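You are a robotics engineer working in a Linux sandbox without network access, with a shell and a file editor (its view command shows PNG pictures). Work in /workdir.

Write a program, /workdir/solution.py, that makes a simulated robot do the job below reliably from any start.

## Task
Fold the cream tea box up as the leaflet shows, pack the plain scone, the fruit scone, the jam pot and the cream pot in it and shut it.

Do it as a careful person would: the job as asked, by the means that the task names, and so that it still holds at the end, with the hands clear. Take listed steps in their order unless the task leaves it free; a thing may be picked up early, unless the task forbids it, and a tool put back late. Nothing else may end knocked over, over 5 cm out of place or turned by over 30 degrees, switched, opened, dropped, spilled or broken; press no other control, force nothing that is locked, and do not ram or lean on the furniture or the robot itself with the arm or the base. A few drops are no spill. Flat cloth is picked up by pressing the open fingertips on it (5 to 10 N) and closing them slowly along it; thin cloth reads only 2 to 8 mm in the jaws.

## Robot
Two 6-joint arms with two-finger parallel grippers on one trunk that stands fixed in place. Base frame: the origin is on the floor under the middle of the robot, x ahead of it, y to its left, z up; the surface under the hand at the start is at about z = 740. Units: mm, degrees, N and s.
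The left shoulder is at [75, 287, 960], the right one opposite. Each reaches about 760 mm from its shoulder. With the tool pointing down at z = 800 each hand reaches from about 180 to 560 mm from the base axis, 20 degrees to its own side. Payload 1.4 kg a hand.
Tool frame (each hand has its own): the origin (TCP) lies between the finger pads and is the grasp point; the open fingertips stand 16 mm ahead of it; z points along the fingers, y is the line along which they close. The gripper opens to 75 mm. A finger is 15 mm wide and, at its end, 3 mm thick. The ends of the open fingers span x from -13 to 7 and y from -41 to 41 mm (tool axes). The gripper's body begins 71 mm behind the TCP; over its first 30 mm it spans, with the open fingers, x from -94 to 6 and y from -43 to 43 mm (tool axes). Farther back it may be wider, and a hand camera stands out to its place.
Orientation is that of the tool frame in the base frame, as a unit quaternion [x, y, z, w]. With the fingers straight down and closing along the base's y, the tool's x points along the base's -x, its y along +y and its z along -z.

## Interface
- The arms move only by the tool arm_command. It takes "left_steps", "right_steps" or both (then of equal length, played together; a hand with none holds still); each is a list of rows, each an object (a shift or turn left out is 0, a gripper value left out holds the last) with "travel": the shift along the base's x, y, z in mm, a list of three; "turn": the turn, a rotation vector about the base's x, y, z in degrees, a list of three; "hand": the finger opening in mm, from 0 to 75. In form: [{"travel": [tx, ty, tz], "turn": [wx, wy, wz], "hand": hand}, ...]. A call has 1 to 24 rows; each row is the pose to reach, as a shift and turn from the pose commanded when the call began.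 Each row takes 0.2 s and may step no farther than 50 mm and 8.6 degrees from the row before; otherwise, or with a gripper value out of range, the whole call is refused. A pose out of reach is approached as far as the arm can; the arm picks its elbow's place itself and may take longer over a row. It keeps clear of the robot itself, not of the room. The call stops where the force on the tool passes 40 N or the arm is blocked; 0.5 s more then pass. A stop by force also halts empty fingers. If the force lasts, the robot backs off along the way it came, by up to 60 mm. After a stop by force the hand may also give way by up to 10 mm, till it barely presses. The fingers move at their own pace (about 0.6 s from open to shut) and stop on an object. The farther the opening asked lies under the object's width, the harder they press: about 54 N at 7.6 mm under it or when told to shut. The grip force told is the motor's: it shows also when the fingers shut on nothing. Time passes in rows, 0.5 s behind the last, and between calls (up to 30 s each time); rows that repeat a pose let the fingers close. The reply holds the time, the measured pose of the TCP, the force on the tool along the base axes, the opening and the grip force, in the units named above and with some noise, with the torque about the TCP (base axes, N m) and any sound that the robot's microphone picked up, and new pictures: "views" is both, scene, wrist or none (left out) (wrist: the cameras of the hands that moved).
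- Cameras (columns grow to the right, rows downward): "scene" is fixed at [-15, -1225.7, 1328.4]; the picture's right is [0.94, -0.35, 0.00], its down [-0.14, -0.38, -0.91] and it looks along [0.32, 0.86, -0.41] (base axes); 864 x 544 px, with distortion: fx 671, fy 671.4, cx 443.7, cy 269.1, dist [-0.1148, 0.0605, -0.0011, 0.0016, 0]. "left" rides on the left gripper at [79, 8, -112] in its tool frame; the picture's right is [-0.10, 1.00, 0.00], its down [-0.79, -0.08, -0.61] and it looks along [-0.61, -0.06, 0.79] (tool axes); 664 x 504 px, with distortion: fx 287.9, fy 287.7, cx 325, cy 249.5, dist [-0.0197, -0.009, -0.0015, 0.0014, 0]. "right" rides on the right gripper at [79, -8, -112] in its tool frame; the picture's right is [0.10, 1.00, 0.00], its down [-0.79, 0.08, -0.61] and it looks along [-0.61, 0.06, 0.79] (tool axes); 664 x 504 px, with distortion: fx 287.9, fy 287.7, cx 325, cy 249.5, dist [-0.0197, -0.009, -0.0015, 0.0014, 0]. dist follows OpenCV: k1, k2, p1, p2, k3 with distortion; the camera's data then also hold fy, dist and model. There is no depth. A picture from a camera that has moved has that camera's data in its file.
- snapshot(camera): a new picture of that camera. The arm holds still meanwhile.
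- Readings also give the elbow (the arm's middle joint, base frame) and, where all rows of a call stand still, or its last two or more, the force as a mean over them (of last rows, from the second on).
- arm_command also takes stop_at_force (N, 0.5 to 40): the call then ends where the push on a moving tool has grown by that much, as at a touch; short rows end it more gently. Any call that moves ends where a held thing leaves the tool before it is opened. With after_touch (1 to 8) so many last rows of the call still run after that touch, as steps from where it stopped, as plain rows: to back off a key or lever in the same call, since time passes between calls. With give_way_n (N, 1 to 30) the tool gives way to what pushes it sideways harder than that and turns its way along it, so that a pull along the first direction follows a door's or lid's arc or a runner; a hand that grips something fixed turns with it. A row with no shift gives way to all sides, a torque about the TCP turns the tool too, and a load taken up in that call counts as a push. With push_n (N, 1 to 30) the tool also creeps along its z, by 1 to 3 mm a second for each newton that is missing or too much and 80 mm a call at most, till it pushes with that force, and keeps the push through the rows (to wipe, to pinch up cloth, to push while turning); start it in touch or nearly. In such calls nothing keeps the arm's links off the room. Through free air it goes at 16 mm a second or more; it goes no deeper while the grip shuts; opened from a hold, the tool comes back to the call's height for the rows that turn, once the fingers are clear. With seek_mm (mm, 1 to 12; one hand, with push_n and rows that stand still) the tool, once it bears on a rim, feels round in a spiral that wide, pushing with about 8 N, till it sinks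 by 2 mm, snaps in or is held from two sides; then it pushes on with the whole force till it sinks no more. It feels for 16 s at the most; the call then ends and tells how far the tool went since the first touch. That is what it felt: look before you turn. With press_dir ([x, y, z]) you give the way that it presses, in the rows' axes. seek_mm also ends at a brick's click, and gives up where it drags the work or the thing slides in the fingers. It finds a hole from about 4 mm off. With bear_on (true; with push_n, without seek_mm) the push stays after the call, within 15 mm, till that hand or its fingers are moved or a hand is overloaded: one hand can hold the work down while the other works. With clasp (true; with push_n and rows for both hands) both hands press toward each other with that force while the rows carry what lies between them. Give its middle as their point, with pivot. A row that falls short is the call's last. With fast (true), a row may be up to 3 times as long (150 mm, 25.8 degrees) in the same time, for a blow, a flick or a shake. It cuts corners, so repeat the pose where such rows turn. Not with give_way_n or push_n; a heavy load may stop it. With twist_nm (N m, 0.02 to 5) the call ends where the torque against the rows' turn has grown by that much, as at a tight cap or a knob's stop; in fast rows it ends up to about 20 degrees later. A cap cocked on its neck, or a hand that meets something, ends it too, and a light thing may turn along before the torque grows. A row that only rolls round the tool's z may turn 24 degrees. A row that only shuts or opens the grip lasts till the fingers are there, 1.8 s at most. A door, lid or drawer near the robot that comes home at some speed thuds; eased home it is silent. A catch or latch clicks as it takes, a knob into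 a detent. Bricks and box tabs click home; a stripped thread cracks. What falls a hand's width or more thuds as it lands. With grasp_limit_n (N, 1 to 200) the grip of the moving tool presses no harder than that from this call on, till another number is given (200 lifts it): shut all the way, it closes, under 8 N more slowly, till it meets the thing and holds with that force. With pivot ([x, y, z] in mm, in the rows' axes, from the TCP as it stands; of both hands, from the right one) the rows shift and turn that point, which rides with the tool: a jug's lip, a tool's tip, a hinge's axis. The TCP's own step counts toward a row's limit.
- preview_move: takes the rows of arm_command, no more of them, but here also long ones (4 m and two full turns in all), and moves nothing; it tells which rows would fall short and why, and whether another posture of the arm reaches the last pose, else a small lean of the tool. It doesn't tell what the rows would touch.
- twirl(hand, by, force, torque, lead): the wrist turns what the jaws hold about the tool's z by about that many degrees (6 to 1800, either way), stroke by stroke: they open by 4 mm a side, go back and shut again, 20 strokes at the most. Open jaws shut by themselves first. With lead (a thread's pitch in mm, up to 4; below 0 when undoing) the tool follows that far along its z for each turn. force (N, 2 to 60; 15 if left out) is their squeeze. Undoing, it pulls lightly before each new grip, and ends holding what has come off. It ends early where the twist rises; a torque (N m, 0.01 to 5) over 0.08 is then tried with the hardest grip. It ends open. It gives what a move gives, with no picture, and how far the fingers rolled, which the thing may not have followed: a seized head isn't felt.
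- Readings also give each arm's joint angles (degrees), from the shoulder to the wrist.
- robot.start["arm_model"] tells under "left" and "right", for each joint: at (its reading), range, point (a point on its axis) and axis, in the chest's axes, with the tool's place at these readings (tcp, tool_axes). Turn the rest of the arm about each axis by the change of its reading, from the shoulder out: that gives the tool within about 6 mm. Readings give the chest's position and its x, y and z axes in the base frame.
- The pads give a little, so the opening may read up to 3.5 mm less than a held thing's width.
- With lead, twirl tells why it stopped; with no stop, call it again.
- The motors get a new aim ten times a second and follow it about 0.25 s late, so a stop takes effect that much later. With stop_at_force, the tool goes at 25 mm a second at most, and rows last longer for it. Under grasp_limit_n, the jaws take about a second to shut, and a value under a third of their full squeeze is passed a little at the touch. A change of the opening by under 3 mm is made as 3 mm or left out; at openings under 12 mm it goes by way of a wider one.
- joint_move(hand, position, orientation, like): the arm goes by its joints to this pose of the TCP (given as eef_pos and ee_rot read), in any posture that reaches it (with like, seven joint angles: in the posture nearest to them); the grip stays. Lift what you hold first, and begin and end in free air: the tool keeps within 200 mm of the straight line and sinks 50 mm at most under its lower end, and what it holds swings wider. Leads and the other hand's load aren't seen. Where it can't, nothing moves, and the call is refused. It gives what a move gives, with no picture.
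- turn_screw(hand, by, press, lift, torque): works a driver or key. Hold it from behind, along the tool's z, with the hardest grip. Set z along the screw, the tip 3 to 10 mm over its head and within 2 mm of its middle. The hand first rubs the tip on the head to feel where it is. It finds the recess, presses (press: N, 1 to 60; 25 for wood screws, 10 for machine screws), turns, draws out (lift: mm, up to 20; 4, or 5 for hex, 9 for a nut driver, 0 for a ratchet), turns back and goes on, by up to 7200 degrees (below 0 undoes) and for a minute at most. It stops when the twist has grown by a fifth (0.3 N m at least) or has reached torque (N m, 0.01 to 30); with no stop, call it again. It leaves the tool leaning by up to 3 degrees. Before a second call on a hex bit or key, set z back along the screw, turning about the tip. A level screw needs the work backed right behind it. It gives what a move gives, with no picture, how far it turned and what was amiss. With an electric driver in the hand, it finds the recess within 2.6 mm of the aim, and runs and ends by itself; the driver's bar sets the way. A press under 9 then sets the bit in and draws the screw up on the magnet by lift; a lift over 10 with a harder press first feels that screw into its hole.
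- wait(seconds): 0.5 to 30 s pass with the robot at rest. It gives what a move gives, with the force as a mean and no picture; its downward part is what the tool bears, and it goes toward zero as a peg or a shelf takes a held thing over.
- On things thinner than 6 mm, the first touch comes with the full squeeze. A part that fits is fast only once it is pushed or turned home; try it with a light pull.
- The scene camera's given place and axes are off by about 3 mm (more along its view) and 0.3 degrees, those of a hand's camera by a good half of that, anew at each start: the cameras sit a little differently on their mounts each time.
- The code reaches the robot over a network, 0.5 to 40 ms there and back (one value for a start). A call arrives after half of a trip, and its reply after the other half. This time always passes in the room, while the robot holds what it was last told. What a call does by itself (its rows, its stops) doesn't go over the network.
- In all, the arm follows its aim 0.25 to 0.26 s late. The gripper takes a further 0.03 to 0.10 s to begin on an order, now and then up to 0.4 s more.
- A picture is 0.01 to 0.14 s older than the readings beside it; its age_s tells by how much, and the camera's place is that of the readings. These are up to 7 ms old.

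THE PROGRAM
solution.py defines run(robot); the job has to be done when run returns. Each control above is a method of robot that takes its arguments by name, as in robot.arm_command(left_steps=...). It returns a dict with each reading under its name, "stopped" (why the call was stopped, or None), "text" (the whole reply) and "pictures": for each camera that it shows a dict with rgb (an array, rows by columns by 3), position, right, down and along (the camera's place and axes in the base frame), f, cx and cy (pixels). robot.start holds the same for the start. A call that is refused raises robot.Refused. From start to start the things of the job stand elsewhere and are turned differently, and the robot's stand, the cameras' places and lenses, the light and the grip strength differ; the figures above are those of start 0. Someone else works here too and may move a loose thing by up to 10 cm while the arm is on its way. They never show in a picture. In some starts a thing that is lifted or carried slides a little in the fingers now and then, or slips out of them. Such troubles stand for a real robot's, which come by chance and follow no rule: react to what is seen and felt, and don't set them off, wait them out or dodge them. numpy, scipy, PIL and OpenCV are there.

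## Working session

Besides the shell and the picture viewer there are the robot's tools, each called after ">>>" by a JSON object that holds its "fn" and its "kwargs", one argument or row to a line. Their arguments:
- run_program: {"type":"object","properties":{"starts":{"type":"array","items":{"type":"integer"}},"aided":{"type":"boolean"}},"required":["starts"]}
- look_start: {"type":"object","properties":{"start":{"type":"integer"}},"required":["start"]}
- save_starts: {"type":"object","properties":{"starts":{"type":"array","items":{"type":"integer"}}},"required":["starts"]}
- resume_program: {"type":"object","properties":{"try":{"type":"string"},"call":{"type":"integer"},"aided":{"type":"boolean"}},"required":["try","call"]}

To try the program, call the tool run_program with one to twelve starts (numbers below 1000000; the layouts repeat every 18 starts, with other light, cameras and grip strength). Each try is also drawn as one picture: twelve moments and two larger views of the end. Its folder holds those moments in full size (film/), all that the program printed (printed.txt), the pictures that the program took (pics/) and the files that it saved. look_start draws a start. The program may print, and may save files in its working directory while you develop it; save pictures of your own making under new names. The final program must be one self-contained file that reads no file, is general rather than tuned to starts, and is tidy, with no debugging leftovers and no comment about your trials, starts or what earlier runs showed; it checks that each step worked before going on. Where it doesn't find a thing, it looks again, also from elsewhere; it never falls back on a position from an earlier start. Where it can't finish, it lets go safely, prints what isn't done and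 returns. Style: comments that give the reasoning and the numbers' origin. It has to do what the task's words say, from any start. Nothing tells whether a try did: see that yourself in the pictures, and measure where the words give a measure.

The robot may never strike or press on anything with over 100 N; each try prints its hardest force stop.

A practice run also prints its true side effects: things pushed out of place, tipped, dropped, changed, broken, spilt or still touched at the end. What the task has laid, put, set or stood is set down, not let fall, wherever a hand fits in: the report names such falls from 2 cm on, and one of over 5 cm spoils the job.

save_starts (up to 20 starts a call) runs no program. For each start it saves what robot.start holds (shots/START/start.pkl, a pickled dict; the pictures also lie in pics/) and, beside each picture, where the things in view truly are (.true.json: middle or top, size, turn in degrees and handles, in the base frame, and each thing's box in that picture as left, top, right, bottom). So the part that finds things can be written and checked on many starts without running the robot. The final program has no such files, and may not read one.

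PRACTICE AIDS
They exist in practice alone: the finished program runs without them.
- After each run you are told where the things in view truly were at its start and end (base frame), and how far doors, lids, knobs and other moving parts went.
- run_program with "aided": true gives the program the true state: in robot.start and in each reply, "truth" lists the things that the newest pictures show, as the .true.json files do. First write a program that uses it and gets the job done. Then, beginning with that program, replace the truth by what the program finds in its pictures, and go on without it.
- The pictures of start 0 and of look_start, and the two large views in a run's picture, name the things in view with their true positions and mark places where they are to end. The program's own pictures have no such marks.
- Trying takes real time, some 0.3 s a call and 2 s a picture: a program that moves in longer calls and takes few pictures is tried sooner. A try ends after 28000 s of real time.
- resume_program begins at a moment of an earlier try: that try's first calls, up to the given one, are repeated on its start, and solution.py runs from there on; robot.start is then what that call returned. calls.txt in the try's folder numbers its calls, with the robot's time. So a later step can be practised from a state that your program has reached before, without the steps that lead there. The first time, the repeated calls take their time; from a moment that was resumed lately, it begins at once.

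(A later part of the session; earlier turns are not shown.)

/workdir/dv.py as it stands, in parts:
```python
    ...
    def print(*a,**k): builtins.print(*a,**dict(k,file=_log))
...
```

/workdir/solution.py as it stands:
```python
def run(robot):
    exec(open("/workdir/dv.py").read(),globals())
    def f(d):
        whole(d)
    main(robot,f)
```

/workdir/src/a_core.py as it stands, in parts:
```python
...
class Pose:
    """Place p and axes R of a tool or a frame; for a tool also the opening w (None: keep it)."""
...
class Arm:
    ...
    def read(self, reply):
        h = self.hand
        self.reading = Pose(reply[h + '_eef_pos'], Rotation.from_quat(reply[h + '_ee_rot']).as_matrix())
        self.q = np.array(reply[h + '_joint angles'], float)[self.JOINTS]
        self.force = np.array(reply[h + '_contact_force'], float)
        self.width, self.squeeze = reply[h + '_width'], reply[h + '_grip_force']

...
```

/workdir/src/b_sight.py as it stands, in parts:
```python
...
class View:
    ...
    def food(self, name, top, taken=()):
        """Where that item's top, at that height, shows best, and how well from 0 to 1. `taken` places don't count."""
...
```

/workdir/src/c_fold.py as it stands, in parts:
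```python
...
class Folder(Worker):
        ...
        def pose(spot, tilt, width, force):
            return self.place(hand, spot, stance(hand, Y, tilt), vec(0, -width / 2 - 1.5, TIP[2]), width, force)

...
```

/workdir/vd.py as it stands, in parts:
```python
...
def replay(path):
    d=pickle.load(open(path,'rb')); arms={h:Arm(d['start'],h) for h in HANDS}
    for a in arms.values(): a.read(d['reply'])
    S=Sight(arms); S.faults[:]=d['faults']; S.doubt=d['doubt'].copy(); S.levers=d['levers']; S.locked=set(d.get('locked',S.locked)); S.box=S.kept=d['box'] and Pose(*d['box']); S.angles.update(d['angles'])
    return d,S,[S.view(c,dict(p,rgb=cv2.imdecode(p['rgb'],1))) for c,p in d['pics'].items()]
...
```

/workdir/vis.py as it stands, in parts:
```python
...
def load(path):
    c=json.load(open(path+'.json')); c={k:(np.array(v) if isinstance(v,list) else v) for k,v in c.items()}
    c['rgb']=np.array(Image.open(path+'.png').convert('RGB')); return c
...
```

```bash
cd /workdir && cat lg.py; python3 lg.py 102_start215 | tail -n 90 | cut -c1-200
```

```text
# compact view of a run's log: python3 lg.py 074_start2 [from [to]]
import sys,re,os
lo=int(sys.argv[2]) if len(sys.argv)>2 else 0; hi=int(sys.argv[3]) if len(sys.argv)>3 else 1e9; n=0; out=[]
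for l in open(f'/workdir/runs/{sys.argv[1]}/log.txt' if os.path.exists(f'/workdir/runs/{sys.argv[1]}/log.txt') else f'/workdir/runs/{sys.argv[1]}/printed.txt'):
    l=l.strip(); m=re.match(r'!? ?(\d+) ',l)
    if m: n=int(m.group(1))
    if not l or l.startswith(('....','File','~~','^^')) or not lo<=n<=hi or re.search(r"\['stops so far[^']*'\]",l): continue
    if ' approach ' in l and 'FAILED' not in l and not re.search(r'=',l): continue
    l=re.sub(r'^(\d+) \d+s +',r'\1 ',l); l=re.sub(r'\s+',' ',l).replace('[ ','[').replace('inspect','i').replace('approach','a').replace('. ',' ').replace('.]',']')
    l=re.sub(r'box\[(\d+)\.?\d? (-?\d+)\.?\d?\]',r'(\1,\2)',l); l=re.sub(r' err\[.*?\] \S+','',l); l=l.replace('hand out of reach, aed as far as the arm can','OOR').replace(' (1 is at the shoulder)','').replace('arm_command ','')
    l=re.sub(r"'stops so far[^']*', ",'',l); l=re.sub(r' \(the readings are.*| ?; the commanded pose.*|; another posture.*','',l); l=l.replace('the force on the tool passed its limit at','FORCE').replace('preview_move','pv').replace(' hand would fall short','').replace('the arm would meet the other arm','OTHER').replace("the arm can't take that pose from this posture",'POSTURE'); l=re.sub(r'\(row \d+: ','(',l); l=l.replace('short by ','')
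    if out and l.startswith('!') and re.sub(r'^! \d+','',l)==re.sub(r'^! \d+','',out[-1]): continue
    if l.startswith(('Traceback','self.','raise ','d.')): continue
    if l.startswith('held'): l=re.sub(r' F \[.*','',l)
    out.append(l[:190])
print(' | '.join(out))
12 survey (370,103) 5.6 edge 207 [-0.9 0.3 1.5] [0.1 0.8 2 ] | 12 PEEL | 12 SLIDE [389 92] | 23 i [89 85] (392,91) -0.5 | floor -1.5 | held LS=27 BW=8 | held RS=6 LS=46 BW=16 | 49 i [90 87] (393,92) -
```

```bash
cd /workdir && grep -n "RAISE_WALL\|CARRY\|ROLL\|SEAT\|LIFT_LID" runs/102_start215/log.txt | head -40; python3 lg.py 102_start215 370 620 | cut -c1-7000
```

```text
35:153 273s ROLL 12 2
39:197 334s ROLL 90 109
43:237 388s SEAT
85:418 718s LIFT_LID
89:437 747s RAISE_WALL
94:458 795s CARRY plain scone 0
104:481 823s CARRY fruit scone 0
110:505 851s CARRY jam pot 0
114:512 857s CARRY jam pot 1
118:520 863s CARRY jam pot 2
122:529 868s CARRY jam pot 3
135:555 896s CARRY jam pot 4
141:581 923s CARRY cream pot 0
240:680 929s CARRY cream pot 1
339:779 934s CARRY cream pot 2
438:878 940s CARRY cream pot 3
537:977 945s CARRY cream pot 4
636:1076 951s CARRY cream pot 5
735:1175 956s CARRY cream pot 6
840:1298 979s RAISE_WALL
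843:1305 985s RAISE_WALL
846:1312 994s RAISE_WALL
849:1319 1002s RAISE_WALL
852:1326 1011s RAISE_WALL
383 i [89 94] (384,91) -0.0 | held BW=-27 LID=-8 FL=47 | 402 i [87 87] (381,90) 0.3 LBE=98/95? BW=1/4~ LID=-2/3 FL=20/18? | 402 SWEEP flap right 34 94 | 406 a [67 82] (381,89) 0.2 BW=2/-6 LID=-2/3 FL=17/18 | held BW=-6 LID=5 FL=102 | 418 i [90 87] (381,89) 0.2 BW=1/2~ LID=-2/4 FL=59/59 | 418 LIFT_LID | 422 a [58 83] (381,89) 0.1 RBE=84/88? LID=-2/4 | held BW=56~ | 437 i [90 90] (382,88) 0.1 RBE=88/88 LBE=93/94? BW=20/20~ LID=-1/-1 RW=91/90 | 437 RAISE_WALL | 441 a [90 71] (382,88) 0.0 BW=19/16~ LID=-1/3~ | held BW=90~ LID=18 | 453 i [90 89] (382,86) -0.2 BW=46/44~ LID=3/6 LW=91/90 | 458 see plain [476 448 745] 0.97 | 458 CARRY plain scone 0 | 462 see plain [477 450 745] 0.99 | 464 see plain [477 451 745] 0.99 | 467 bear z 78 w 38.9 [5 1 -25] tilt 0 | 468 bear z 80 w 38.9 [4 -2 -25] tilt 3 | 471 carry [55 76] (363,14) -6.1 RBE=91/88? LBE=96/94? BW=47/40~ FL=63/59 LW=95/90? | 472 bear z 80 w 38.9 [4 -1 -25] tilt 10 | 473 bear z 41 w 38.9 [3 0 -26] tilt 1 | 478 see plain [403 45 743] 0.76 | 481 see fruit [412 386 745] 0.97 | 481 CARRY fruit scone 0 | 485 see fruit [414 386 745] 0.97 | 487 see fruit [414 385 745] 0.98 | 494 carry [65 74] (336,-76) -14.7 RBE=88/88? LBE=94/94? BW=45/40~ FL=65/59 LW=104/90 | 500 see fruit [315 -38 743] 0.94 | 505 see jam p [390 -322 745] 0.66 | 505 CARRY jam pot 0 | 509 see jam p None 0.41 | pack the jam pot: the jam pot has gone | 512 see jam p [390 -322 745] 0.69 | 512 CARRY jam pot 1 | 517 see jam p None 0.12 | pack the jam pot: the jam pot has gone | 520 see jam p [390 -322 745] 0.62 | 520 CARRY jam pot 2 | 526 see jam p None 0.09 | pack the jam pot: the jam pot has gone | 529 see jam p [390 -322 745] 0.67 | 529 CARRY jam pot 3 | 536 see jam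 p [379 -326 745] 0.45 | 538 see jam p [370 -330 745] 0.46 | 541 bear z 79 w 33.8 [26 -2 -6] tilt 0 | 542 bear z 85 w 33.8 [27 -5 -4] tilt 4 | 543 bear z 223 w 33.8 [26 -4 -6] tilt 0 | 544 bear z 225 w 33.8 [25 -2 -7] tilt 1 | ! 545 ['heard: thud', 'stopped in row 4 (right hand): the held thing left the tool | 545 bear z 155 w 23.4 [21 -6 -137] tilt 0 | pack the jam pot: stopped in row 4 (right hand): the held thing left the tool | 549 see jam p [368 -146 743] 0.47 | 552 see jam p None 0.05 | 555 see jam p [375 -125 743] 0.75 | 555 CARRY jam pot 4 | 563 see jam p [377 -124 743] 0.83 | 565 see jam p [376 -123 743] 0.81 | 572 carry [85 75] (418,-110) -48.4 BW=47/25 LID=6/3? FL=65/49? | 578 see jam p [417 -159 743] 0.84 | 581 see cream [339 -394 745] 0.69 | 581 CARRY cream pot 0 | ! 582 pv ["right: row 8, 9, 10 (the arm would meet the robot's body; 34.0 mm and 4.0 degrees | ! 583 pv ["right: row 10, 11, 12 (the arm would meet the robot's body; 36.0 mm and 4.0 degrees | ! 584 pv ["right: row 10, 11, 12 (the arm would meet the robot's body; 33.0 mm and 4.0 degrees | ! 585 pv ["right: row 10, 11, 12 (the arm would meet the robot's body; 30.0 mm and 4.0 degrees | ! 586 pv ["right: row 8, 9, 10 (the arm would meet the robot's body; 7.0 mm and 1.0 degrees | ! 587 pv ["right: row 10, 11, 12 (the arm would meet the robot's body; 32.0 mm and 4.0 degrees | ! 588 pv ["right: row 10, 11, 12 (the arm would meet the robot's body; 22.0 mm and 3.0 degrees | ! 589 pv ["right: row 10, 11, 12 (the arm would meet the robot's body; 4.0 mm and 0.0 degrees | ! 590 pv ["right: row 8, 9 (the arm would meet the robot's body; 23.0 mm and 3.0 degrees | ! 591 pv ["right: row 10, 11 (the arm would meet the robot's body; 25.0 mm and 3.0 degrees | ! 592 pv ["right: row 10, 11 (the arm would meet the robot's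 body; 22.0 mm and 3.0 degrees | ! 593 pv ["right: row 10, 11 (the arm would meet the robot's body; 20.0 mm and 2.0 degrees | ! 594 pv ["right: row 8, 9, 10 (the arm would meet the robot's body; 33.0 mm and 4.0 degrees | ! 595 pv ["right: row 10, 11, 12 (the arm would meet the robot's body; 33.0 mm and 4.0 degrees | ! 596 pv ["right: row 10, 11, 12 (the arm would meet the robot's body; 31.0 mm and 4.0 degrees | ! 597 pv ["right: row 10, 11 (the arm would meet the robot's body; 30.0 mm and 4.0 degrees | ! 598 pv ["right: row 8, 9, 10 (the arm would meet the robot's body; 41.0 mm and 1.0 degrees | ! 599 pv ["right: row 10, 11, 12 (the arm would meet the robot's body; 42.0 mm and 1.0 degrees | ! 600 pv ["right: row 10, 11, 12 (the arm would meet the robot's body; 39.0 mm and 1.0 degrees | ! 601 pv ["right: row 10, 11, 12 (the arm would meet the robot's body; 40.0 mm and 1.0 degrees | ! 602 pv ["right: row 8, 9, 10 (the arm would meet the robot's body; 44.0 mm and 1.0 degrees | ! 603 pv ["right: row 10, 11, 12 (the arm would meet the robot's body; 45.0 mm and 1.0 degrees | ! 604 pv ["right: row 10, 11, 12 (the arm would meet the robot's body; 43.0 mm and 1.0 degrees | ! 606 pv ["right: row 8, 9, 10 (the arm would meet the robot's body; 30.0 mm and 1.0 degrees | ! 607 pv ["right: row 10, 11, 12 (the arm would meet the robot's body; 30.0 mm and 1.0 degrees | ! 608 pv ["right: row 10, 11, 12 (the arm would meet the robot's body; 28.0 mm and 1.0 degrees | ! 610 pv ["right: row 8, 9, 10 (the arm would meet the robot's body; 47.0 mm and 1.0 degrees | ! 611 pv ["right: row 10, 11, 12 (the arm would meet the robot's body; 46.0 mm and 1.0 degrees | ! 613 pv ["right: row 10, 11, 12 (the arm would meet the robot's body; 47.0 mm and 1.0 degrees | ! 614 pv ["right: row 8, 9, 10 (the arm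 would meet the robot's body; 41.0 mm and 15.0 degrees | ! 615 pv ["right: row 10, 11, 12 (the arm would meet the robot's body; 41.0 mm and 15.0 degrees | ! 618 pv ["right: row 8, 9, 10 (the arm would meet the robot's body; 43.0 mm and 16.0 degrees | ! 619 pv ["right: row 10, 11, 12 (the arm would meet the robot's body; 44.0 mm and 16.0 degrees | ! 620 pv ["right: row 10, 11, 12 (the arm would meet the robot's body; 43.0 mm and 16.0 degrees
```

View /workdir/runs/102_start215/film.png

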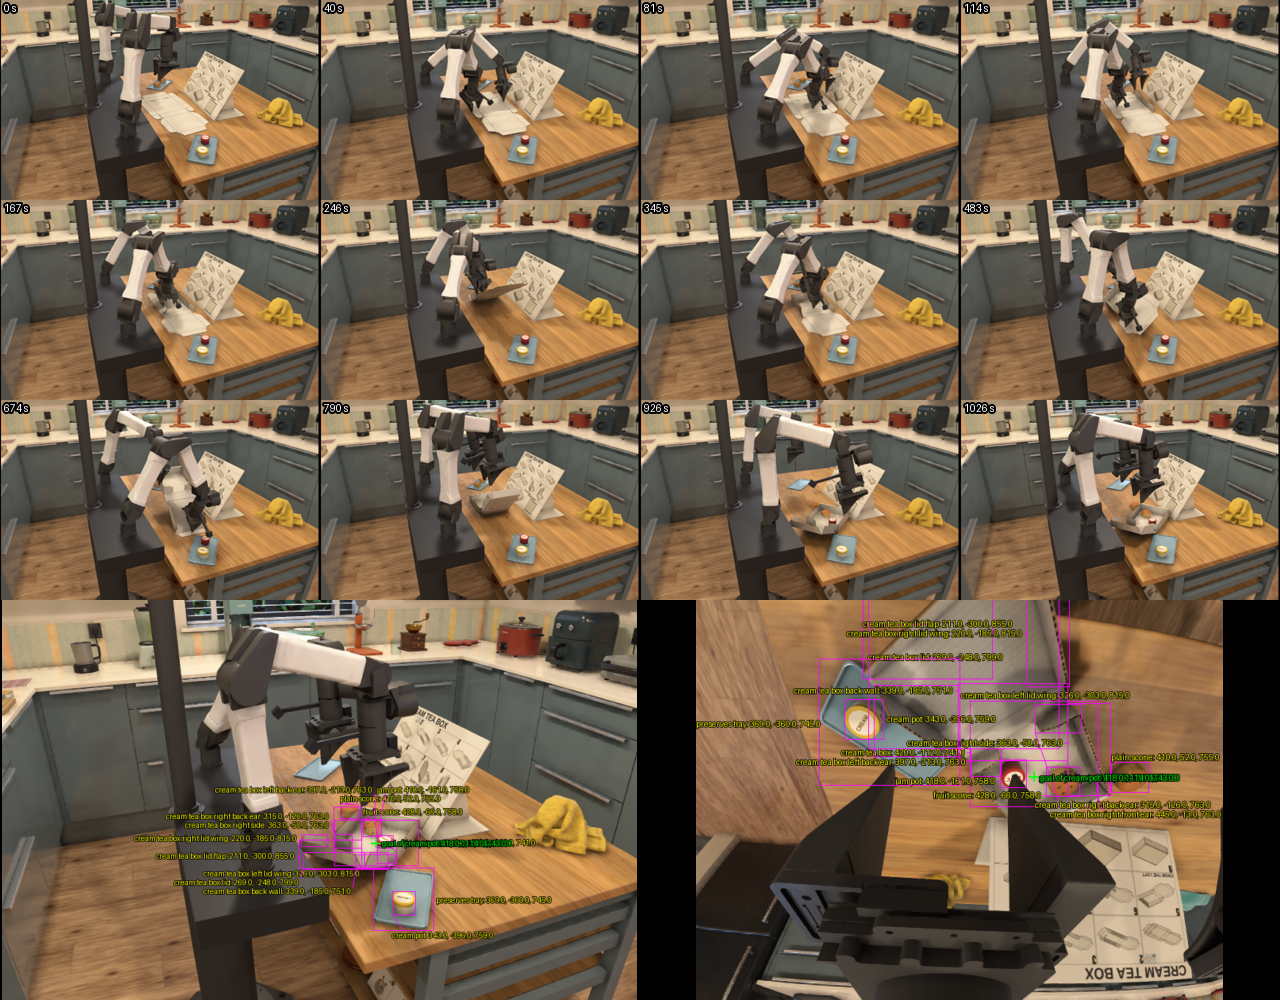

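```bash
cd /workdir && sed -n 89,140p runs/102_start215/log.txt | cut -c1-220; sed -n 455,505p runs/102_start215/calls.txt | cut -c1-220
```

```text
437 747s RAISE_WALL
441 754s    approach  [90 71] box[382.3  88.3] 0.0 err[-0.4 -0.8] 0.2 BW=19/16~ LID=-1/3~
      held BW=90~ LID=18 F [ 0.1  1.2 22. ] [-1.3 -1.2 -0.3]
453 785s    inspect  [90 89] box[382.4  86.6] -0.2 err[-0.3 -1.5] -0.1 BW=46/44~ LID=3/6 LW=91/90
458 795s  see plain [476. 448. 745.] 0.97 err[-7.9 -2.3] z745  
458 795s CARRY plain scone 0
462 797s  see plain [477. 450. 745.] 0.99 err[-6.9  0.1] z745  
464 799s  see plain [477. 451. 745.] 0.99 err[-7.   0.8] z745  
467    bear z 78 w 38.9 [  5.   1. -25.] tilt 0 
468    bear z 80 w 38.9 [  4.  -2. -25.] tilt 3 
471 809s    carry  [55 76] box[363.3  14.5] -6.1 err[-2.2  0.1] 0.4 RBE=91/88? LBE=96/94? BW=47/40~ FL=63/59 LW=95/90?
472    bear z 80 w 38.9 [  4.  -1. -25.] tilt 10 
473    bear z 41 w 38.9 [  3.   0. -26.] tilt 1 
478 820s  see plain [403.  45. 743.] 0.76 err[-3.  1.] z740  
481 823s  see fruit [412. 386. 745.] 0.97 err[-8.  -1.9] z745  
481 823s CARRY fruit scone 0
485 826s  see fruit [414. 386. 745.] 0.97 err[-5.5 -2. ] z745  
487 827s  see fruit [414. 385. 745.] 0.98 err[-5.4 -2.5] z745  
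494 838s    carry  [65 74] box[336.6 -76.6] -14.7 err[-0.7 -0. ] -0.1 RBE=88/88? LBE=94/94? BW=45/40~ FL=65/59 LW=104/90
500 846s  see fruit [315. -38. 743.] 0.94 err[ 0.1 -1. ] z743  
505 851s  see jam p [ 390. -322.  745.] 0.66 err[-4.8 -1.1] z745  
505 851s CARRY jam pot 0
509 854s  see jam p None 0.41   
pack the jam pot: the jam pot has gone
512 857s  see jam p [ 390. -322.  745.] 0.69 err[-4.4 -0.7] z745  
512 857s CARRY jam pot 1
517 860s  see jam p None 0.12   
pack the jam pot: the jam pot has gone
520 863s  see jam p [ 390. -322.  745.] 0.62 err[-4.6 -0.6] z745  
520 863s CARRY jam pot 2
526 866s  see jam p None 0.09   
pack the jam pot: the jam pot has gone
529 868s  see jam p [ 390. -322.  745.] 0.67 err[-5.  -0.9] z745  
529 868s CARRY jam pot 3
536 871s  see jam p [ 379. -326.  745.] 0.45 err[-15.6  -5.3] z745  
538 873s  see jam p [ 370. -330.  745.] 0.46 err[-24.9  -8.8] z745  
541    bear z 79 w 33.8 [26. -2. -6.] tilt 0 
542    bear z 85 w 33.8 [27. -5. -4.] tilt 4 
543    bear z 223 w 33.8 [26. -4. -6.] tilt 0 
544    bear z 225 w 33.8 [25. -2. -7.] tilt 1 
   ! 545 arm_command ['heard: thud', 'stopped in row 4 (right hand): the held thing left the tool; the commanded pose is now the measured one']
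545    bear z 155 w 23.4 [  21.   -6. -137.] tilt 0 
pack the jam pot: stopped in row 4 (right hand): the held thing left the tool; the commanded pose is now the measured one
549 892s  see jam p [ 368. -146.  743.] 0.47 err[-11.3 -22.6] z743  
552 894s  see jam p None 0.05   
555 896s  see jam p [ 375. -125.  743.] 0.75 err[-3.7 -2.5] z743  
555 896s CARRY jam pot 4
563 899s  see jam p [ 377. -124.  743.] 0.83 err[-2.3 -1.3] z743  
565 901s  see jam p [ 376. -123.  743.] 0.81 err[-3.4 -0.2] z743  
572 911s    carry  [85 75] box[ 418.3 -110.2] -48.4 err[-0.5 -0.8] -0.4 BW=47/25 LID=6/3? FL=65/49?
578 920s  see jam p [ 417. -159.  743.] 0.84 err[0.  0.1] z743  
581 923s  see cream [ 339. -394.  745.] 0.69 err[-2.9 -0.1] z745  
455 791.9 s arm_command
456 791.9 s preview_move
457 794.6 s arm_command
458 794.6 s snapshot
459 794.8 s preview_move
460 794.8 s preview_move
461 797.1 s arm_command
462 797.1 s snapshot
463 798.8 s arm_command
464 798.8 s snapshot
465 800.9 s arm_command
466 803.6 s arm_command
467 805.1 s arm_command
468 808.2 s arm_command
469 809.2 s wait
470 809.2 s snapshot
471 809.2 s snapshot
472 811.5 s arm_command
473 812.7 s arm_command
474 814.7 s arm_command
475 816.4 s arm_command
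476 818.0 s arm_command
477 820.1 s arm_command
478 820.1 s snapshot
479 820.2 s preview_move
480 823.4 s arm_command
481 823.4 s snapshot
482 823.5 s preview_move
483 823.5 s preview_move
484 825.5 s arm_command
485 825.5 s snapshot
486 827.1 s arm_command
487 827.1 s snapshot
488 829.1 s arm_command
489 831.9 s arm_command
490 833.4 s arm_command
491 836.5 s arm_command
492 837.5 s wait
493 837.5 s snapshot
494 837.5 s snapshot
495 840.1 s arm_command
496 841.2 s arm_command
497 842.9 s arm_command
498 844.0 s arm_command
499 846.1 s arm_command
500 846.1 s snapshot
501 846.3 s preview_move
502 849.0 s arm_command
503 849.0 s preview_move
504 851.3 s arm_command
505 851.3 s snapshot
```

```bash
cd /workdir && grep -n "ROLL\|SEAT" runs/102_start213/log.txt; sed -n '/LIFT_LID/,$p' runs/102_start213/log.txt | grep -v "preview_move" | cut -c1-200 | head -120
```

```text
35:153 275s ROLL 12 2
39:197 336s ROLL 91 111
43:237 390s SEAT
404 706s LIFT_LID
408 710s    approach  [70 84] box[387.6  59.3] -0.2 err[ 0.2 -0.2] 0.1 LBE=95/94? LID=-2/4 LW=90/88?
      held BW=59~ F [ 0.1  0.3 20.7] [-1.7 -0.9 -7.4]
423 735s    inspect  [90 89] box[388.1  57.8] -0.1 err[ 0.6 -1.6] 0.2 RBE=88/88 BW=21/20~ LID=-3/-1 LW=87/88
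423 735s RAISE_WALL
427 742s    approach  [89 49] box[387.8  58.1] -0.1 err[ 0.3 -1.4] 0.2 RW=90/90?
      held BW=90~ LID=18 F [-0.6  1.5 20.3] [-1.5 -0.9  0.3]
439 773s    inspect  [88 88] box[387.6  56.2] -0.4 err[ 0.2 -2.2] -0.1 BW=46/44~ LID=3/6
444 782s  see plain [361. 400. 745.] 0.78 err[ 80.3 -21. ] z745  
447 784s  see plain None 0.16   
450 786s  see plain [277. 419. 745.] 0.97 err[-3.5 -1.9] z745  
450 786s CARRY plain scone 0
454 788s  see plain [277. 420. 745.] 0.99 err[-3.9 -1.6] z745  
456 790s  see plain [277. 420. 745.] 0.98 err[-3.6 -0.7] z745  
459    bear z 80 w 40.7 [  3.   1. -22.] tilt 2 
460    bear z 80 w 40.7 [  1.   0. -21.] tilt 1 
463 800s    carry  [80 93] box[396.  -15.9] -7.5 err[ 0.3 -0.4] -0.2 BW=42/40~
464    bear z 80 w 40.7 [  1.   3. -21.] tilt 1 
   ! 465 arm_command ['stopped in row 3 (left hand): the held thing left the tool; the commanded pose is now the measured one']
465    bear z 41 w 13.0 [ 22. -15. -27.] tilt 1 
pack the plain scone: stopped in row 3 (left hand): the held thing left the tool; the commanded pose is now the measured one
469 809s  see plain [361. 400. 745.] 0.77 err[-92.5 397.6] z740  
472 811s  see plain None 0.16   
475 813s  see plain [443.  13. 743.] 0.90 err[-10.3  10.1] z740  
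478 815s  see fruit [361. 401. 745.] 0.97 err[-7.7  0.1] z745  
478 815s CARRY fruit scone 0
482 817s  see fruit [364. 400. 745.] 0.97 err[-4.6 -1.2] z745  
484 819s  see fruit [364. 400. 745.] 0.96 err[-4.5 -1.3] z745  
487    bear z 78 w 42.5 [ 8.  4. -5.] tilt 0 
491 829s    carry  [75 93] box[388.3 -99. ] -18.0 err[ 0.8 -1.3] -0.1
498 839s  see fruit [372. -65. 743.] 0.94 err[ 0.5 -2.5] z743  
503 845s  see jam p [ 316. -353.  745.] 0.71 err[-2.  -1.1] z745  
503 845s CARRY jam pot 0
507 847s  see jam p None 0.26   
pack the jam pot: the jam pot has gone
510 849s  see jam p None 0.44   
513 851s  see jam p None 0.03   
516 853s  see jam p None 0.23   
519 856s  see jam p None 0.08   
524 860s  see jam p None 0.08   
527 862s  see jam p None 0.06   
530 865s  see jam p None 0.13   
533 867s  see jam p None 0.09   
pack the jam pot: the jam pot is not to be seen
538 872s  see jam p None 0.43   
541 874s  see jam p None 0.04   
544 876s  see jam p None 0.25   
547 878s  see jam p None 0.07   
552 883s  see jam p None 0.06   
555 885s  see jam p None 0.09   
558 887s  see jam p None 0.12   
561 890s  see jam p None 0.09   
pack the jam pot: the jam pot is not to be seen
566 894s  see jam p [ 315. -354.  745.] 0.46 err[-3.1 -2.2] z745  
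569 896s  see jam p None 0.05   
572 898s  see jam p None 0.24   
575 901s  see jam p None 0.10   
575 901s CARRY jam pot 3
590 905s  see jam p None 0.25   
pack the jam pot: the jam pot has gone
593 907s  see jam p None 0.41   
596 909s  see jam p None 0.04   
599 911s  see jam p None 0.22   
602 914s  see jam p None 0.08   
607 918s  see jam p None 0.07   
610 920s  see jam p None 0.06   
613 922s  see jam p None 0.09   
616 925s  see jam p None 0.11   
pack the jam pot: the jam pot is not to be seen
621 930s  see jam p None 0.41   
624 932s  see jam p None 0.07   
627 934s  see jam p None 0.23   
630 937s  see jam p None 0.09   
635 941s  see jam p None 0.08   
638 943s  see jam p None 0.05   
641 945s  see jam p None 0.09   
644 948s  see jam p None 0.08   
pack the jam pot: the jam pot is not to be seen
649 953s  see jam p None 0.41   
652 954s  see jam p None 0.04   
655 957s  see jam p None 0.22   
658 959s  see jam p None 0.09   
663 964s  see jam p None 0.06   
666 966s  see jam p None 0.06   
669 968s  see jam p None 0.12   
672 970s  see jam p None 0.09   
pack the jam pot: the jam pot is not to be seen
pack the food: could not pack the jam pot
679 977s    inspect  [93 90] box[389.5 -98.9] -18.1 err[ 2.  -0.8] -0.2 BW=30/29 LID=3/3
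683 979s    inspect  [93 92] box[389.3 -98.6] -17.9 err[ 1.7 -0.6] -0.0
687 981s    inspect  [92 92] box[388.8 -99.5] -18.1 err[ 1.5 -1.6] -0.2
691 987s    inspect  [92 91] box[388.6 -99.2] -18.0 err[ 1.2 -1.4] -0.1
695 989s    inspect  [93 92] box[389.1 -99.1] -18.0 err[ 1.6 -1.1] -0.2
699 991s    inspect  [93 93] box[388.9 -98.5] -18.0 err[ 1.3 -0.6] -0.1
699 991s RAISE_WALL
703 996s    approach  [86 65] box[388.6 -98.3] -17.9 err[ 0.9 -0.5] -0.0 BW=31/25~ LID=2/8~ FL=63/61 LW=90/88?
      held BW=91~ LID=18 F [-0.1  1.1 20.6] [-0.6 -2.1  1.3]
716 1027s    inspect  [92 94] box[389.  -99.5] -18.0 err[ 1.7 -1.5] -0.1 BW=47/43
721 1037s  see jam p [ 318. -354.  745.] 0.72 err[ 0.4 -2.3] z745  
721 1037s CARRY jam pot 0
725 1039s  see jam p [ 318. -352.  745.] 0.78 err[ 0.7 -0.5] z745  
727 1041s  see jam p [ 318. -352.  745.] 0.78 err[ 0.8 -0.7] z745  
737 1056s    carry  [64 69] box[406.9  -2. ] -16.5 err[-0.5 -0.7] 0.1 BW=44/4 LID=2/3
743 1065s  see jam p [430. -43. 743.] 0.85 err[0.9 0.2] z743  
746 1068s  see cream [ 393. -402.  745.] 0.85 err[ 0.7 -1.1] z745  
746 1068s CARRY cream pot 0
750 1071s  see cream [ 393. -401.  745.] 0.95 err[-0.1 -1. ] z745  
752 1073s  see cream [ 393. -401.  745.] 0.89 err[ 0.4 -0.5] z745  
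762 1087s    carry  [77 69] box[407.8  -2.3] -16.5 err[ 0.4 -0.7] 0.1 BW=43/4
768 1094s  see cream [366. -24. 743.] 1.00 err[0.7 0.3] z743  
772 1097s    inspect  [85 92] box[408.7  -2.8] -16.4 err[ 1.5 -0.9] 0.2 BW=7/4
772 1097s SHUT_LID
776 1106s    approach  [54 90] box[408.7  -2.8] -16.4 err[ 1.4 -1. ] 0.2 LID=0/0~ FL=61/61 LW=87/88?
   ! 777 arm_command ['stops so far: 1, the hardest at 40 N', 'stopped in row 7 (right hand): the force on the tool passed its limit at 40 N (the readings are from after the stop); the commanded pose 
shut the lid: stopped in row 7 (right hand): the force on the tool passed its limit at 40 N (the readings are from after the stop); the commanded pose is now the measured one
   ! 778 arm_command ['stops so far: 1, the hardest at 40 N']
   ! 779 arm_command ['stops so far: 1, the hardest at 40 N']
   ! 780 arm_command ['stops so far: 1, the hardest at 40 N']
   ! 782 arm_command ['stops so far: 1, the hardest at 40 N']
784 1117s    inspect  [91 83] box[408.2  -3.4] -16.4 err[ 1.1 -1.7] 0.2 LID=-1/3
```

```bash
cd /workdir && python3 - <<'E'
import glob,re
for f in sorted(glob.glob('runs/09[02-9]_start*/log.txt')+glob.glob('runs/10*_start*/log.txt')):
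    cur=None; out=[]
    for l in open(f):
        m=re.match(r'\d+ \d+s CARRY (\w+)',l)
        if m: cur=m[1]
        m=re.match(r'(\d+) +bear z (\d+) w (\S+) \[(.*?)\] tilt (\S+) ?(\w*)',l)
        if m and not m[6]:
            d=[float(x) for x in m[4].split()]
            if d[2]<-10: out.append(f'{cur}@{m[1]} z{m[2]} w{m[3]} {d[2]:.0f}')
    if out: print(f.split('/')[1],' | '.join(out[:8]))
E
cat sc.sh
```

```text
090_start145 cream@461 z224 w46.9 -12 | cream@462 z82 w46.9 -13 | cream@466 z81 w46.9 -12 | cream@467 z38 w46.9 -12
090_start149 plain@410 z78 w39.8 -18 | plain@411 z81 w39.8 -19 | plain@415 z79 w39.8 -19 | plain@416 z37 w39.8 -19
090_start150 cream@521 z80 w46.8 -11 | cream@523 z224 w46.8 -13 | cream@524 z82 w46.8 -14 | cream@528 z81 w46.8 -13 | cream@529 z38 w46.8 -14 | cream@530 z29 w46.8 -12
092_start153 plain@425 z79 w39.5 -16 | plain@426 z82 w39.5 -16 | plain@430 z82 w39.5 -17 | plain@431 z38 w39.5 -16
092_start168 plain@514 z79 w38.2 -17 | plain@515 z79 w38.1 -18 | plain@519 z79 w38.1 -18 | plain@520 z37 w38.0 -19 | cream@589 z82 w46.7 -11 | cream@593 z82 w46.7 -11 | cream@594 z37 w46.7 -11
093_start153 plain@425 z79 w39.5 -15 | plain@426 z83 w39.5 -16 | plain@430 z82 w39.5 -16 | plain@431 z41 w39.5 -15
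094_start163 cream@494 z82 w47.0 -11 | cream@499 z42 w47.0 -11
094_start176 jam@475 z222 w38.8 -14
095_start184 cream@611 z80 w23.9 -61
095_start186 cream@476 z81 w46.9 -11 | cream@481 z41 w46.9 -11
095_start188 fruit@494 z80 w39.3 -15 | fruit@498 z79 w39.3 -14 | fruit@499 z40 w39.3 -15
095_start189 plain@437 z78 w41.7 -58 | plain@438 z80 w41.7 -60 | plain@442 z81 w41.7 -61 | plain@443 z42 w41.7 -22 | fruit@469 z80 w41.3 -62 | fruit@470 z79 w41.3 -61 | fruit@474 z79 w41.3 -61 | fruit@475 z39 w41.3 -21
095_start192 cream@538 z223 w47.1 -12 | cream@539 z81 w47.1 -12 | cream@543 z80 w47.1 -12 | cream@544 z40 w47.1 -12
098_start168 plain@516 z80 w43.3 -62 | plain@537 z58 w44.9 -40
100_start168 cream@597 z41 w46.8 -11
102_start199 cream@501 z81 w46.8 -11
102_start202 cream@586 z82 w46.8 -11 | cream@590 z82 w46.8 -11 | cream@591 z40 w46.8 -11
102_start203 fruit@431 z76 w40.8 -16 | fruit@432 z77 w40.8 -17 | fruit@436 z78 w40.8 -17 | fruit@437 z39 w40.8 -18
102_start208 fruit@400 z79 w40.9 -17 | fruit@401 z81 w40.9 -17 | fruit@405 z81 w40.9 -17 | fruit@406 z41 w40.9 -18
102_start209 cream@534 z42 w46.9 -11
102_start212 plain@422 z78 w43.0 -17 | plain@423 z79 w43.0 -17 | plain@427 z79 w43.0 -17 | plain@428 z39 w43.0 -17
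102_start213 plain@459 z80 w40.7 -22 | plain@460 z80 w40.7 -21 | plain@464 z80 w40.7 -21 | plain@465 z41 w13.0 -27
102_start215 plain@467 z78 w38.9 -25 | plain@468 z80 w38.9 -25 | plain@472 z80 w38.9 -25 | plain@473 z41 w38.9 -26 | jam@545 z155 w23.4 -137
#!/bin/bash
cat > /workdir/solution.py <<F
def run(robot):
    exec(open("/workdir/dv.py").read(),globals())
    def f(d):
        g=d.note; cur=[None]; c=d.carry
        def carry(name,*a):
            cur[0]=name
            try: c(name,*a)
            finally: cur[0]=None
        d.carry=carry
        def note(r):
            g(r)
            if cur[0]:
                a=d.arms[FOOD[cur[0]].hand]; t=d.spy.T[cur[0]]
                if a.width<60: print('    #',d.spy.n,'z',round(a.pose.p[2]-740,1),'Fz',a.force[2],'w',a.width,'sq',a.squeeze,'foot',round(t['foot_top_z'][0]-a.pose.p[2]),'h',t['foot_top_z'][1]-t['foot_top_z'][0],'' if cur[0] in d.spy.fresh else 'stale')
            return r
        d.note=note
        global FOOD
        FOOD={k:v for k,v in FOOD.items() if '${2:-scone}' in k}
        d.pack()
    main(robot,f,'$1')
F
```

```bash
cd /workdir && cat vd.py; cat fe.py; python3 - <<'E'
import pickle,glob,cv2,numpy as np,re
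ims=[]
def get(run,n,h):
    e=pickle.load(open(f'runs/{run}/look_{n:04d}.pkl','rb')); im=cv2.imdecode(e['pics'][h]['rgb'],1)[...,::-1]
    return cv2.resize(im[150:400,200:450],None,fx=1.28,fy=1.28)
def carries(run):
    return [int(l.split()[0]) for l in open(f'runs/{run}/log.txt') if re.match(r'\d+ \d+s +carry ',l)]
rows=[]
for run in ('102_start215','102_start203','102_start202'):
    c=carries(run); print(run,c)
    r=[get(run,n,h) for n,h in zip(c,('left','left','right','right'))]
    while len(r)<4: r.append(r[0]*0)
    rows.append(np.hstack(r))
cv2.imwrite('/tmp/s.png',np.vstack(rows))
E
```

```text
# offline helpers for the vision code
import sys,pickle,json,time,glob,os
for f in ('a_core','b_sight','c_fold','d_pack','e_job'): exec(compile(open(f'/workdir/src/{f}.py').read(),f'/workdir/src/{f}.py','exec'))
from PIL import Image
np.set_printoptions(suppress=True,linewidth=220,precision=2)
def start(n): return pickle.load(open(f'/workdir/shots/{n}/start.pkl','rb'))
def things(n): return {t['name']:t for c in('scene','left','right') for t in json.load(open(f'/workdir/shots/{n}/pics/000_{c}.true.json'))['things']}
def overlay(S,v,K=2,radius=2,crop=True):
    im=cv2.resize(np.clip(v.rgb,0,255).astype(np.uint8),None,fx=K,fy=K,interpolation=cv2.INTER_CUBIC)
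    m=cv2.resize(np.isnan(v.white).astype(np.uint8),None,fx=K,fy=K,interpolation=cv2.INTER_NEAREST)>0; im[m]=im[m]*0.7+(0,0,50)
    _,_,uv,out,_=S.card.edges(S.card.frames(S.box,S.angles),v)
    if not len(uv): return im
    off,cl=v.steps(uv,out,radius)
    for q,o,c in zip(uv,off,cl): cv2.circle(im,tuple(((q+.5)*K*16-8).astype(int)),20,(0,0,255) if c!=c else (0,200,0) if c>.3 and abs(o)<1.2 else (255,0,0),-1,cv2.LINE_AA,4)
    if crop:
        a=np.maximum(uv.min(0)-25,0).astype(int)*K; b=(uv.max(0)+25).astype(int)*K; im=im[a[1]:b[1],a[0]:b[0]]
    return im
def montage(ims,cols,w,path='/tmp/s.png',labels=None):
    ims=[cv2.resize(i,None,fx=min(w/i.shape[1],w*.76/i.shape[0]),fy=min(w/i.shape[1],w*.76/i.shape[0]),interpolation=cv2.INTER_AREA) for i in ims]
    rows=[]
    for r in range(0,len(ims),cols):
        h=max(i.shape[0] for i in ims[r:r+cols]); row=np.zeros((h,w*cols,3),np.uint8)
        for k,i in enumerate(ims[r:r+cols]):
            row[:i.shape[0],k*w:k*w+i.shape[1]]=i
            if labels: cv2.putText(row,str(labels[r+k]),(k*w+3,14),0,.5,(0,255,255),1)
        rows.append(row)
    Image.fromarray(np.vstack(rows)).save(path)
SHORT={'right side':'RS','left side':'LS','right front ear':'RFE','left front ear':'LFE','right back ear':'RBE','left back ear':'LBE','front wall':'FW','wall top':'WT','inner wall':'IW','back wall':'BW','lid':'LID','lid flap':'FL','right lid wing':'RW','left lid wing':'LW'}
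MINE={v:k.replace('right','near').replace('left','far').replace('lid ','') for k,v in SHORT.items()}
def replay(path):
    d=pickle.load(open(path,'rb')); arms={h:Arm(d['start'],h) for h in HANDS}
    for a in arms.values(): a.read(d['reply'])
    S=Sight(arms); S.faults[:]=d['faults']; S.doubt=d['doubt'].copy(); S.levers=d['levers']; S.locked=set(d.get('locked',S.locked)); S.box=S.kept=d['box'] and Pose(*d['box']); S.angles.update(d['angles'])
    return d,S,[S.view(c,dict(p,rgb=cv2.imdecode(p['rgb'],1))) for c,p in d['pics'].items()]
def cmp(d,S): return ' '.join(f'{k}={S.angles[MINE[k]]:.0f}/{t:.0f}{q}' for k,(t,q) in d['truth'].items() if abs(t-S.angles[MINE[k]])>3)
# offline check of the food finder on all saved glimpses: python3 fe.py [names]
exec(open('/workdir/vd.py').read())
from multiprocessing import Pool
names=[n for n in FOOD if len(sys.argv)<2 or any(a in n for a in sys.argv[1].split(','))]
def one(f):
    d=pickle.load(open(f,'rb'))
    if len(d['pics'])!=1 or not d['gauge']: return []
    d,S,V=replay(f); v=V[0]; G=Pose(*d['gauge']); out=[]
    # the truth of the next look is fresher for things that were only now seen
    for n in names:
        t=d['T'].get(n)
        if t is None: continue
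        c=G.at(t['centre']); top=vec(c[0],c[1],t['foot_top_z'][0]+FOOD[n].height)
        ring=v.project(top+[FOOD[n].radius*vec(*cos_sin(a),0) for a in range(0,360,30)])
        vis=np.mean(v.sample(v.dark.astype(np.float32),ring)<.5)
        if vis==1:
            depth=S.card.cast(S.card.frames(S.box,S.angles),v.camera.p,top[None]-v.camera.p)[0][0]
            if depth<1: vis=0.5
        p,m=v.food(n,TABLE+CARD+FOOD[n].height); p=v.ground(v.project(p),top[2]); e=np.linalg.norm(p-top)
        other=m if e>30 else v.food(n,TABLE+CARD+FOOD[n].height,[v.ground(v.project(top),TABLE+CARD+FOOD[n].height)])[1]
        out.append((f[5:],n,vis,np.linalg.norm(top-v.camera.p),m if e<=30 else 0,other,*(p-top)[:2]))
    return out
if __name__=='__main__':
    fs=[f for g in (sys.argv[2] if len(sys.argv)>2 else '08[5-9]* 09*').split() for f in sorted(glob.glob(f'runs/{g}/look_*.pkl')) if int(f[-8:-4])>330]
    R=[r for rs in Pool(2).map(one,fs,8) for r in rs]; pickle.dump(R,open('/tmp/fe.pkl','wb'))
    for n in names:
        for lo,hi in((0,260),(260,380),(380,480),(480,700)):
            r=[x for x in R if x[1]==n and x[2]==1 and lo<x[3]<=hi]
            if r: print(n,lo,hi,len(r),'true pct 0/5/25/50',np.percentile([x[4] for x in r],[0,5,25,50]),'err rms',np.sqrt(np.mean([x[6]**2+x[7]**2 for x in r if x[4]>.3] or [0])).round(1),[x[0][:12]+x[0][-9:-4] for x in sorted(r,key=lambda x:x[4])[:2]])
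        r=sorted([x for x in R if x[1]==n],key=lambda x:-x[5]); print('  false',[(x[0][:12]+x[0][-9:-4],round(float(x[5]),2)) for x in r[:5]],np.percentile([x[5] for x in r],[50,90]))
102_start215 [471, 494, 572]
102_start203 [413, 435, 463, 488]
102_start202 [493, 519, 555, 589]
```

View /tmp/s.png

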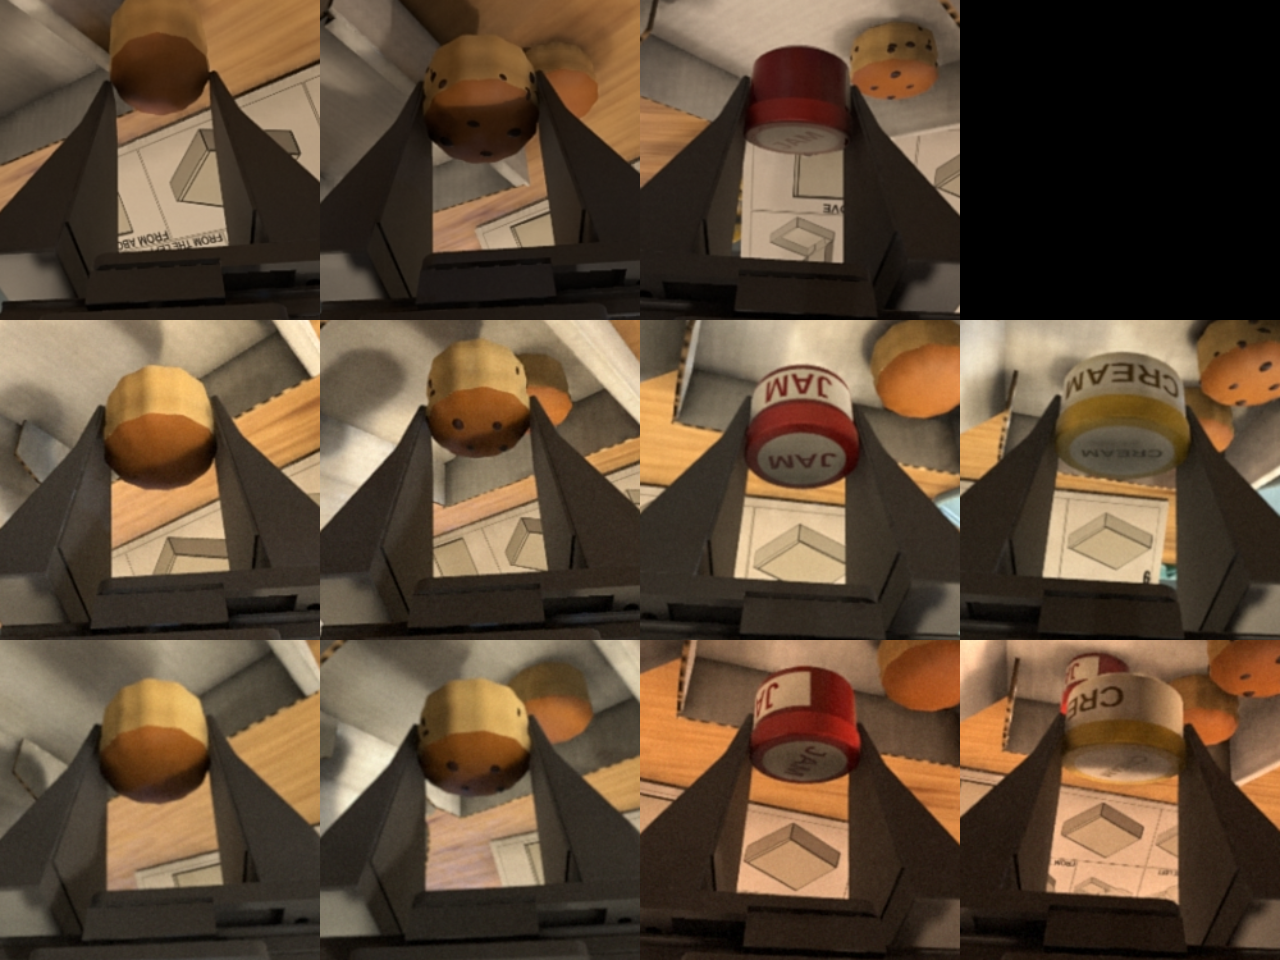

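```bash
cd /workdir && cat > sl.py <<'E'
# offline check: slide of a held item as the hand's camera sees it
exec(open('/workdir/vd.py').read())
import re
from multiprocessing import Pool
def jobs():
    for f in sorted(glob.glob('runs/09[0245]_start*/log.txt')+glob.glob('runs/1*_start*/log.txt')):
        cur=None
        for l in open(f):
            m=re.match(r'\d+ \d+s CARRY (\w+ \w+)',l)
            if m: cur=m[1]
            m=re.match(r'(\d+) \d+s +carry ',l)
            if m: yield f[:-7]+f'look_{int(m[1]):04d}.pkl',cur
def one(j):
    f,n=j; d,S,V=replay(f); h=FOOD[n].hand; v=V[HANDS.index(h)]; a=S.arms[h]; G=Pose(*d['gauge']); t=d['T'][n]
    c=G.at(t['centre']); true=a.pose.p[2]-21-t['foot_top_z'][0]
    axis=a.pose.p+(FOOD[n].height-21)*Z
    p,m=v.food(n,axis[2]); ray=p-v.camera.p
    k=((axis-v.camera.p)[:2]@ray[:2])/(ray[:2]@ray[:2]); q=v.camera.p+k*ray
    return f[5:17]+f[-9:-4],n,true,axis[2]-q[2],m,np.linalg.norm((q-axis)[:2])
if __name__=='__main__':
    R=Pool(2).map(one,list(jobs()),4); pickle.dump(R,open('/tmp/sl.pkl','wb'))
    for n in FOOD:
        r=[x for x in R if x[1]==n and x[2]<30]; e=np.array([x[3]-x[2] for x in r])
        print(n,len(r),'err pct',np.percentile(e,[0,5,25,50,75,95,100]),'match',np.percentile([x[4] for x in r],[0,5,50]))
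        print('   slid',[(round(x[2]),round(x[3])) for x in r if x[2]>6])
        print('   worst',[(x[0],round(x[2]),round(x[3]),round(float(x[4]),2),round(x[5])) for x in sorted(r,key=lambda x:-abs(x[3]-x[2]-np.median(e)))[:5]])
E
time python3 sl.py
```

```text
plain scone 57 err pct [-4.25 -2.53 -1.29 -0.67 -0.14  0.71  1.33] match [0.36 0.44 0.62]
   slid [(13, 12), (11, 10), (12, 12), (11, 9), (15, 16), (20, 20)]
   worst [('094_start159_0465', 0, -4, 0.65, 0), ('095_start182_0455', -1, -4, 0.54, 0), ('094_start176_0428', 0, 2, 0.69, 0), ('092_start155_0467', 2, -1, 0.62, 1), ('095_start196_0444', -1, 0, 0.67, 0)]
fruit scone 57 err pct [-4.75 -3.89 -2.26 -1.22 -0.72  0.12  0.93] match [0.55 0.59 0.74]
   slid [(9, 6), (11, 11), (6, 5), (11, 10)]
   worst [('094_start159_0488', 0, -4, 0.78, 0), ('102_start213_0491', 0, -4, 0.75, 0), ('095_start182_0481', 1, -3, 0.7, 0), ('095_start191_0479', 2, -2, 0.77, 0), ('102_start199_0447', 2, -1, 0.61, 1)]
jam pot 57 err pct [-3.18 -2.42 -0.94  0.04  1.92 15.88 22.36] match [0.47 0.47 0.58]
   slid []
   worst [('102_start202_0555', 5, 27, 0.47, 24), ('095_start183_0527', -2, 15, 0.47, 1), ('102_start215_0572', 0, 16, 0.47, 1), ('102_start212_0476', 1, 16, 0.47, 2), ('090_start158_0453', 2, 16, 0.47, 1)]
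cream pot 55 err pct [-35.83  -4.98  -2.61  -1.75  -1.03   0.62   1.26] match [0.19 0.53 0.74]
   slid [(8, 3)]
   worst [('102_start202_0589', 5, -31, 0.19, 63), ('094_start170_0570', 2, -3, 0.77, 1), ('095_start192_0542', 6, 1, 0.56, 1), ('090_start150_0527', 8, 3, 0.67, 0), ('102_start213_0762', 1, 2, 0.8, 0)]
real	0m30.265s
user	0m55.325s
sys	0m3.763s
```

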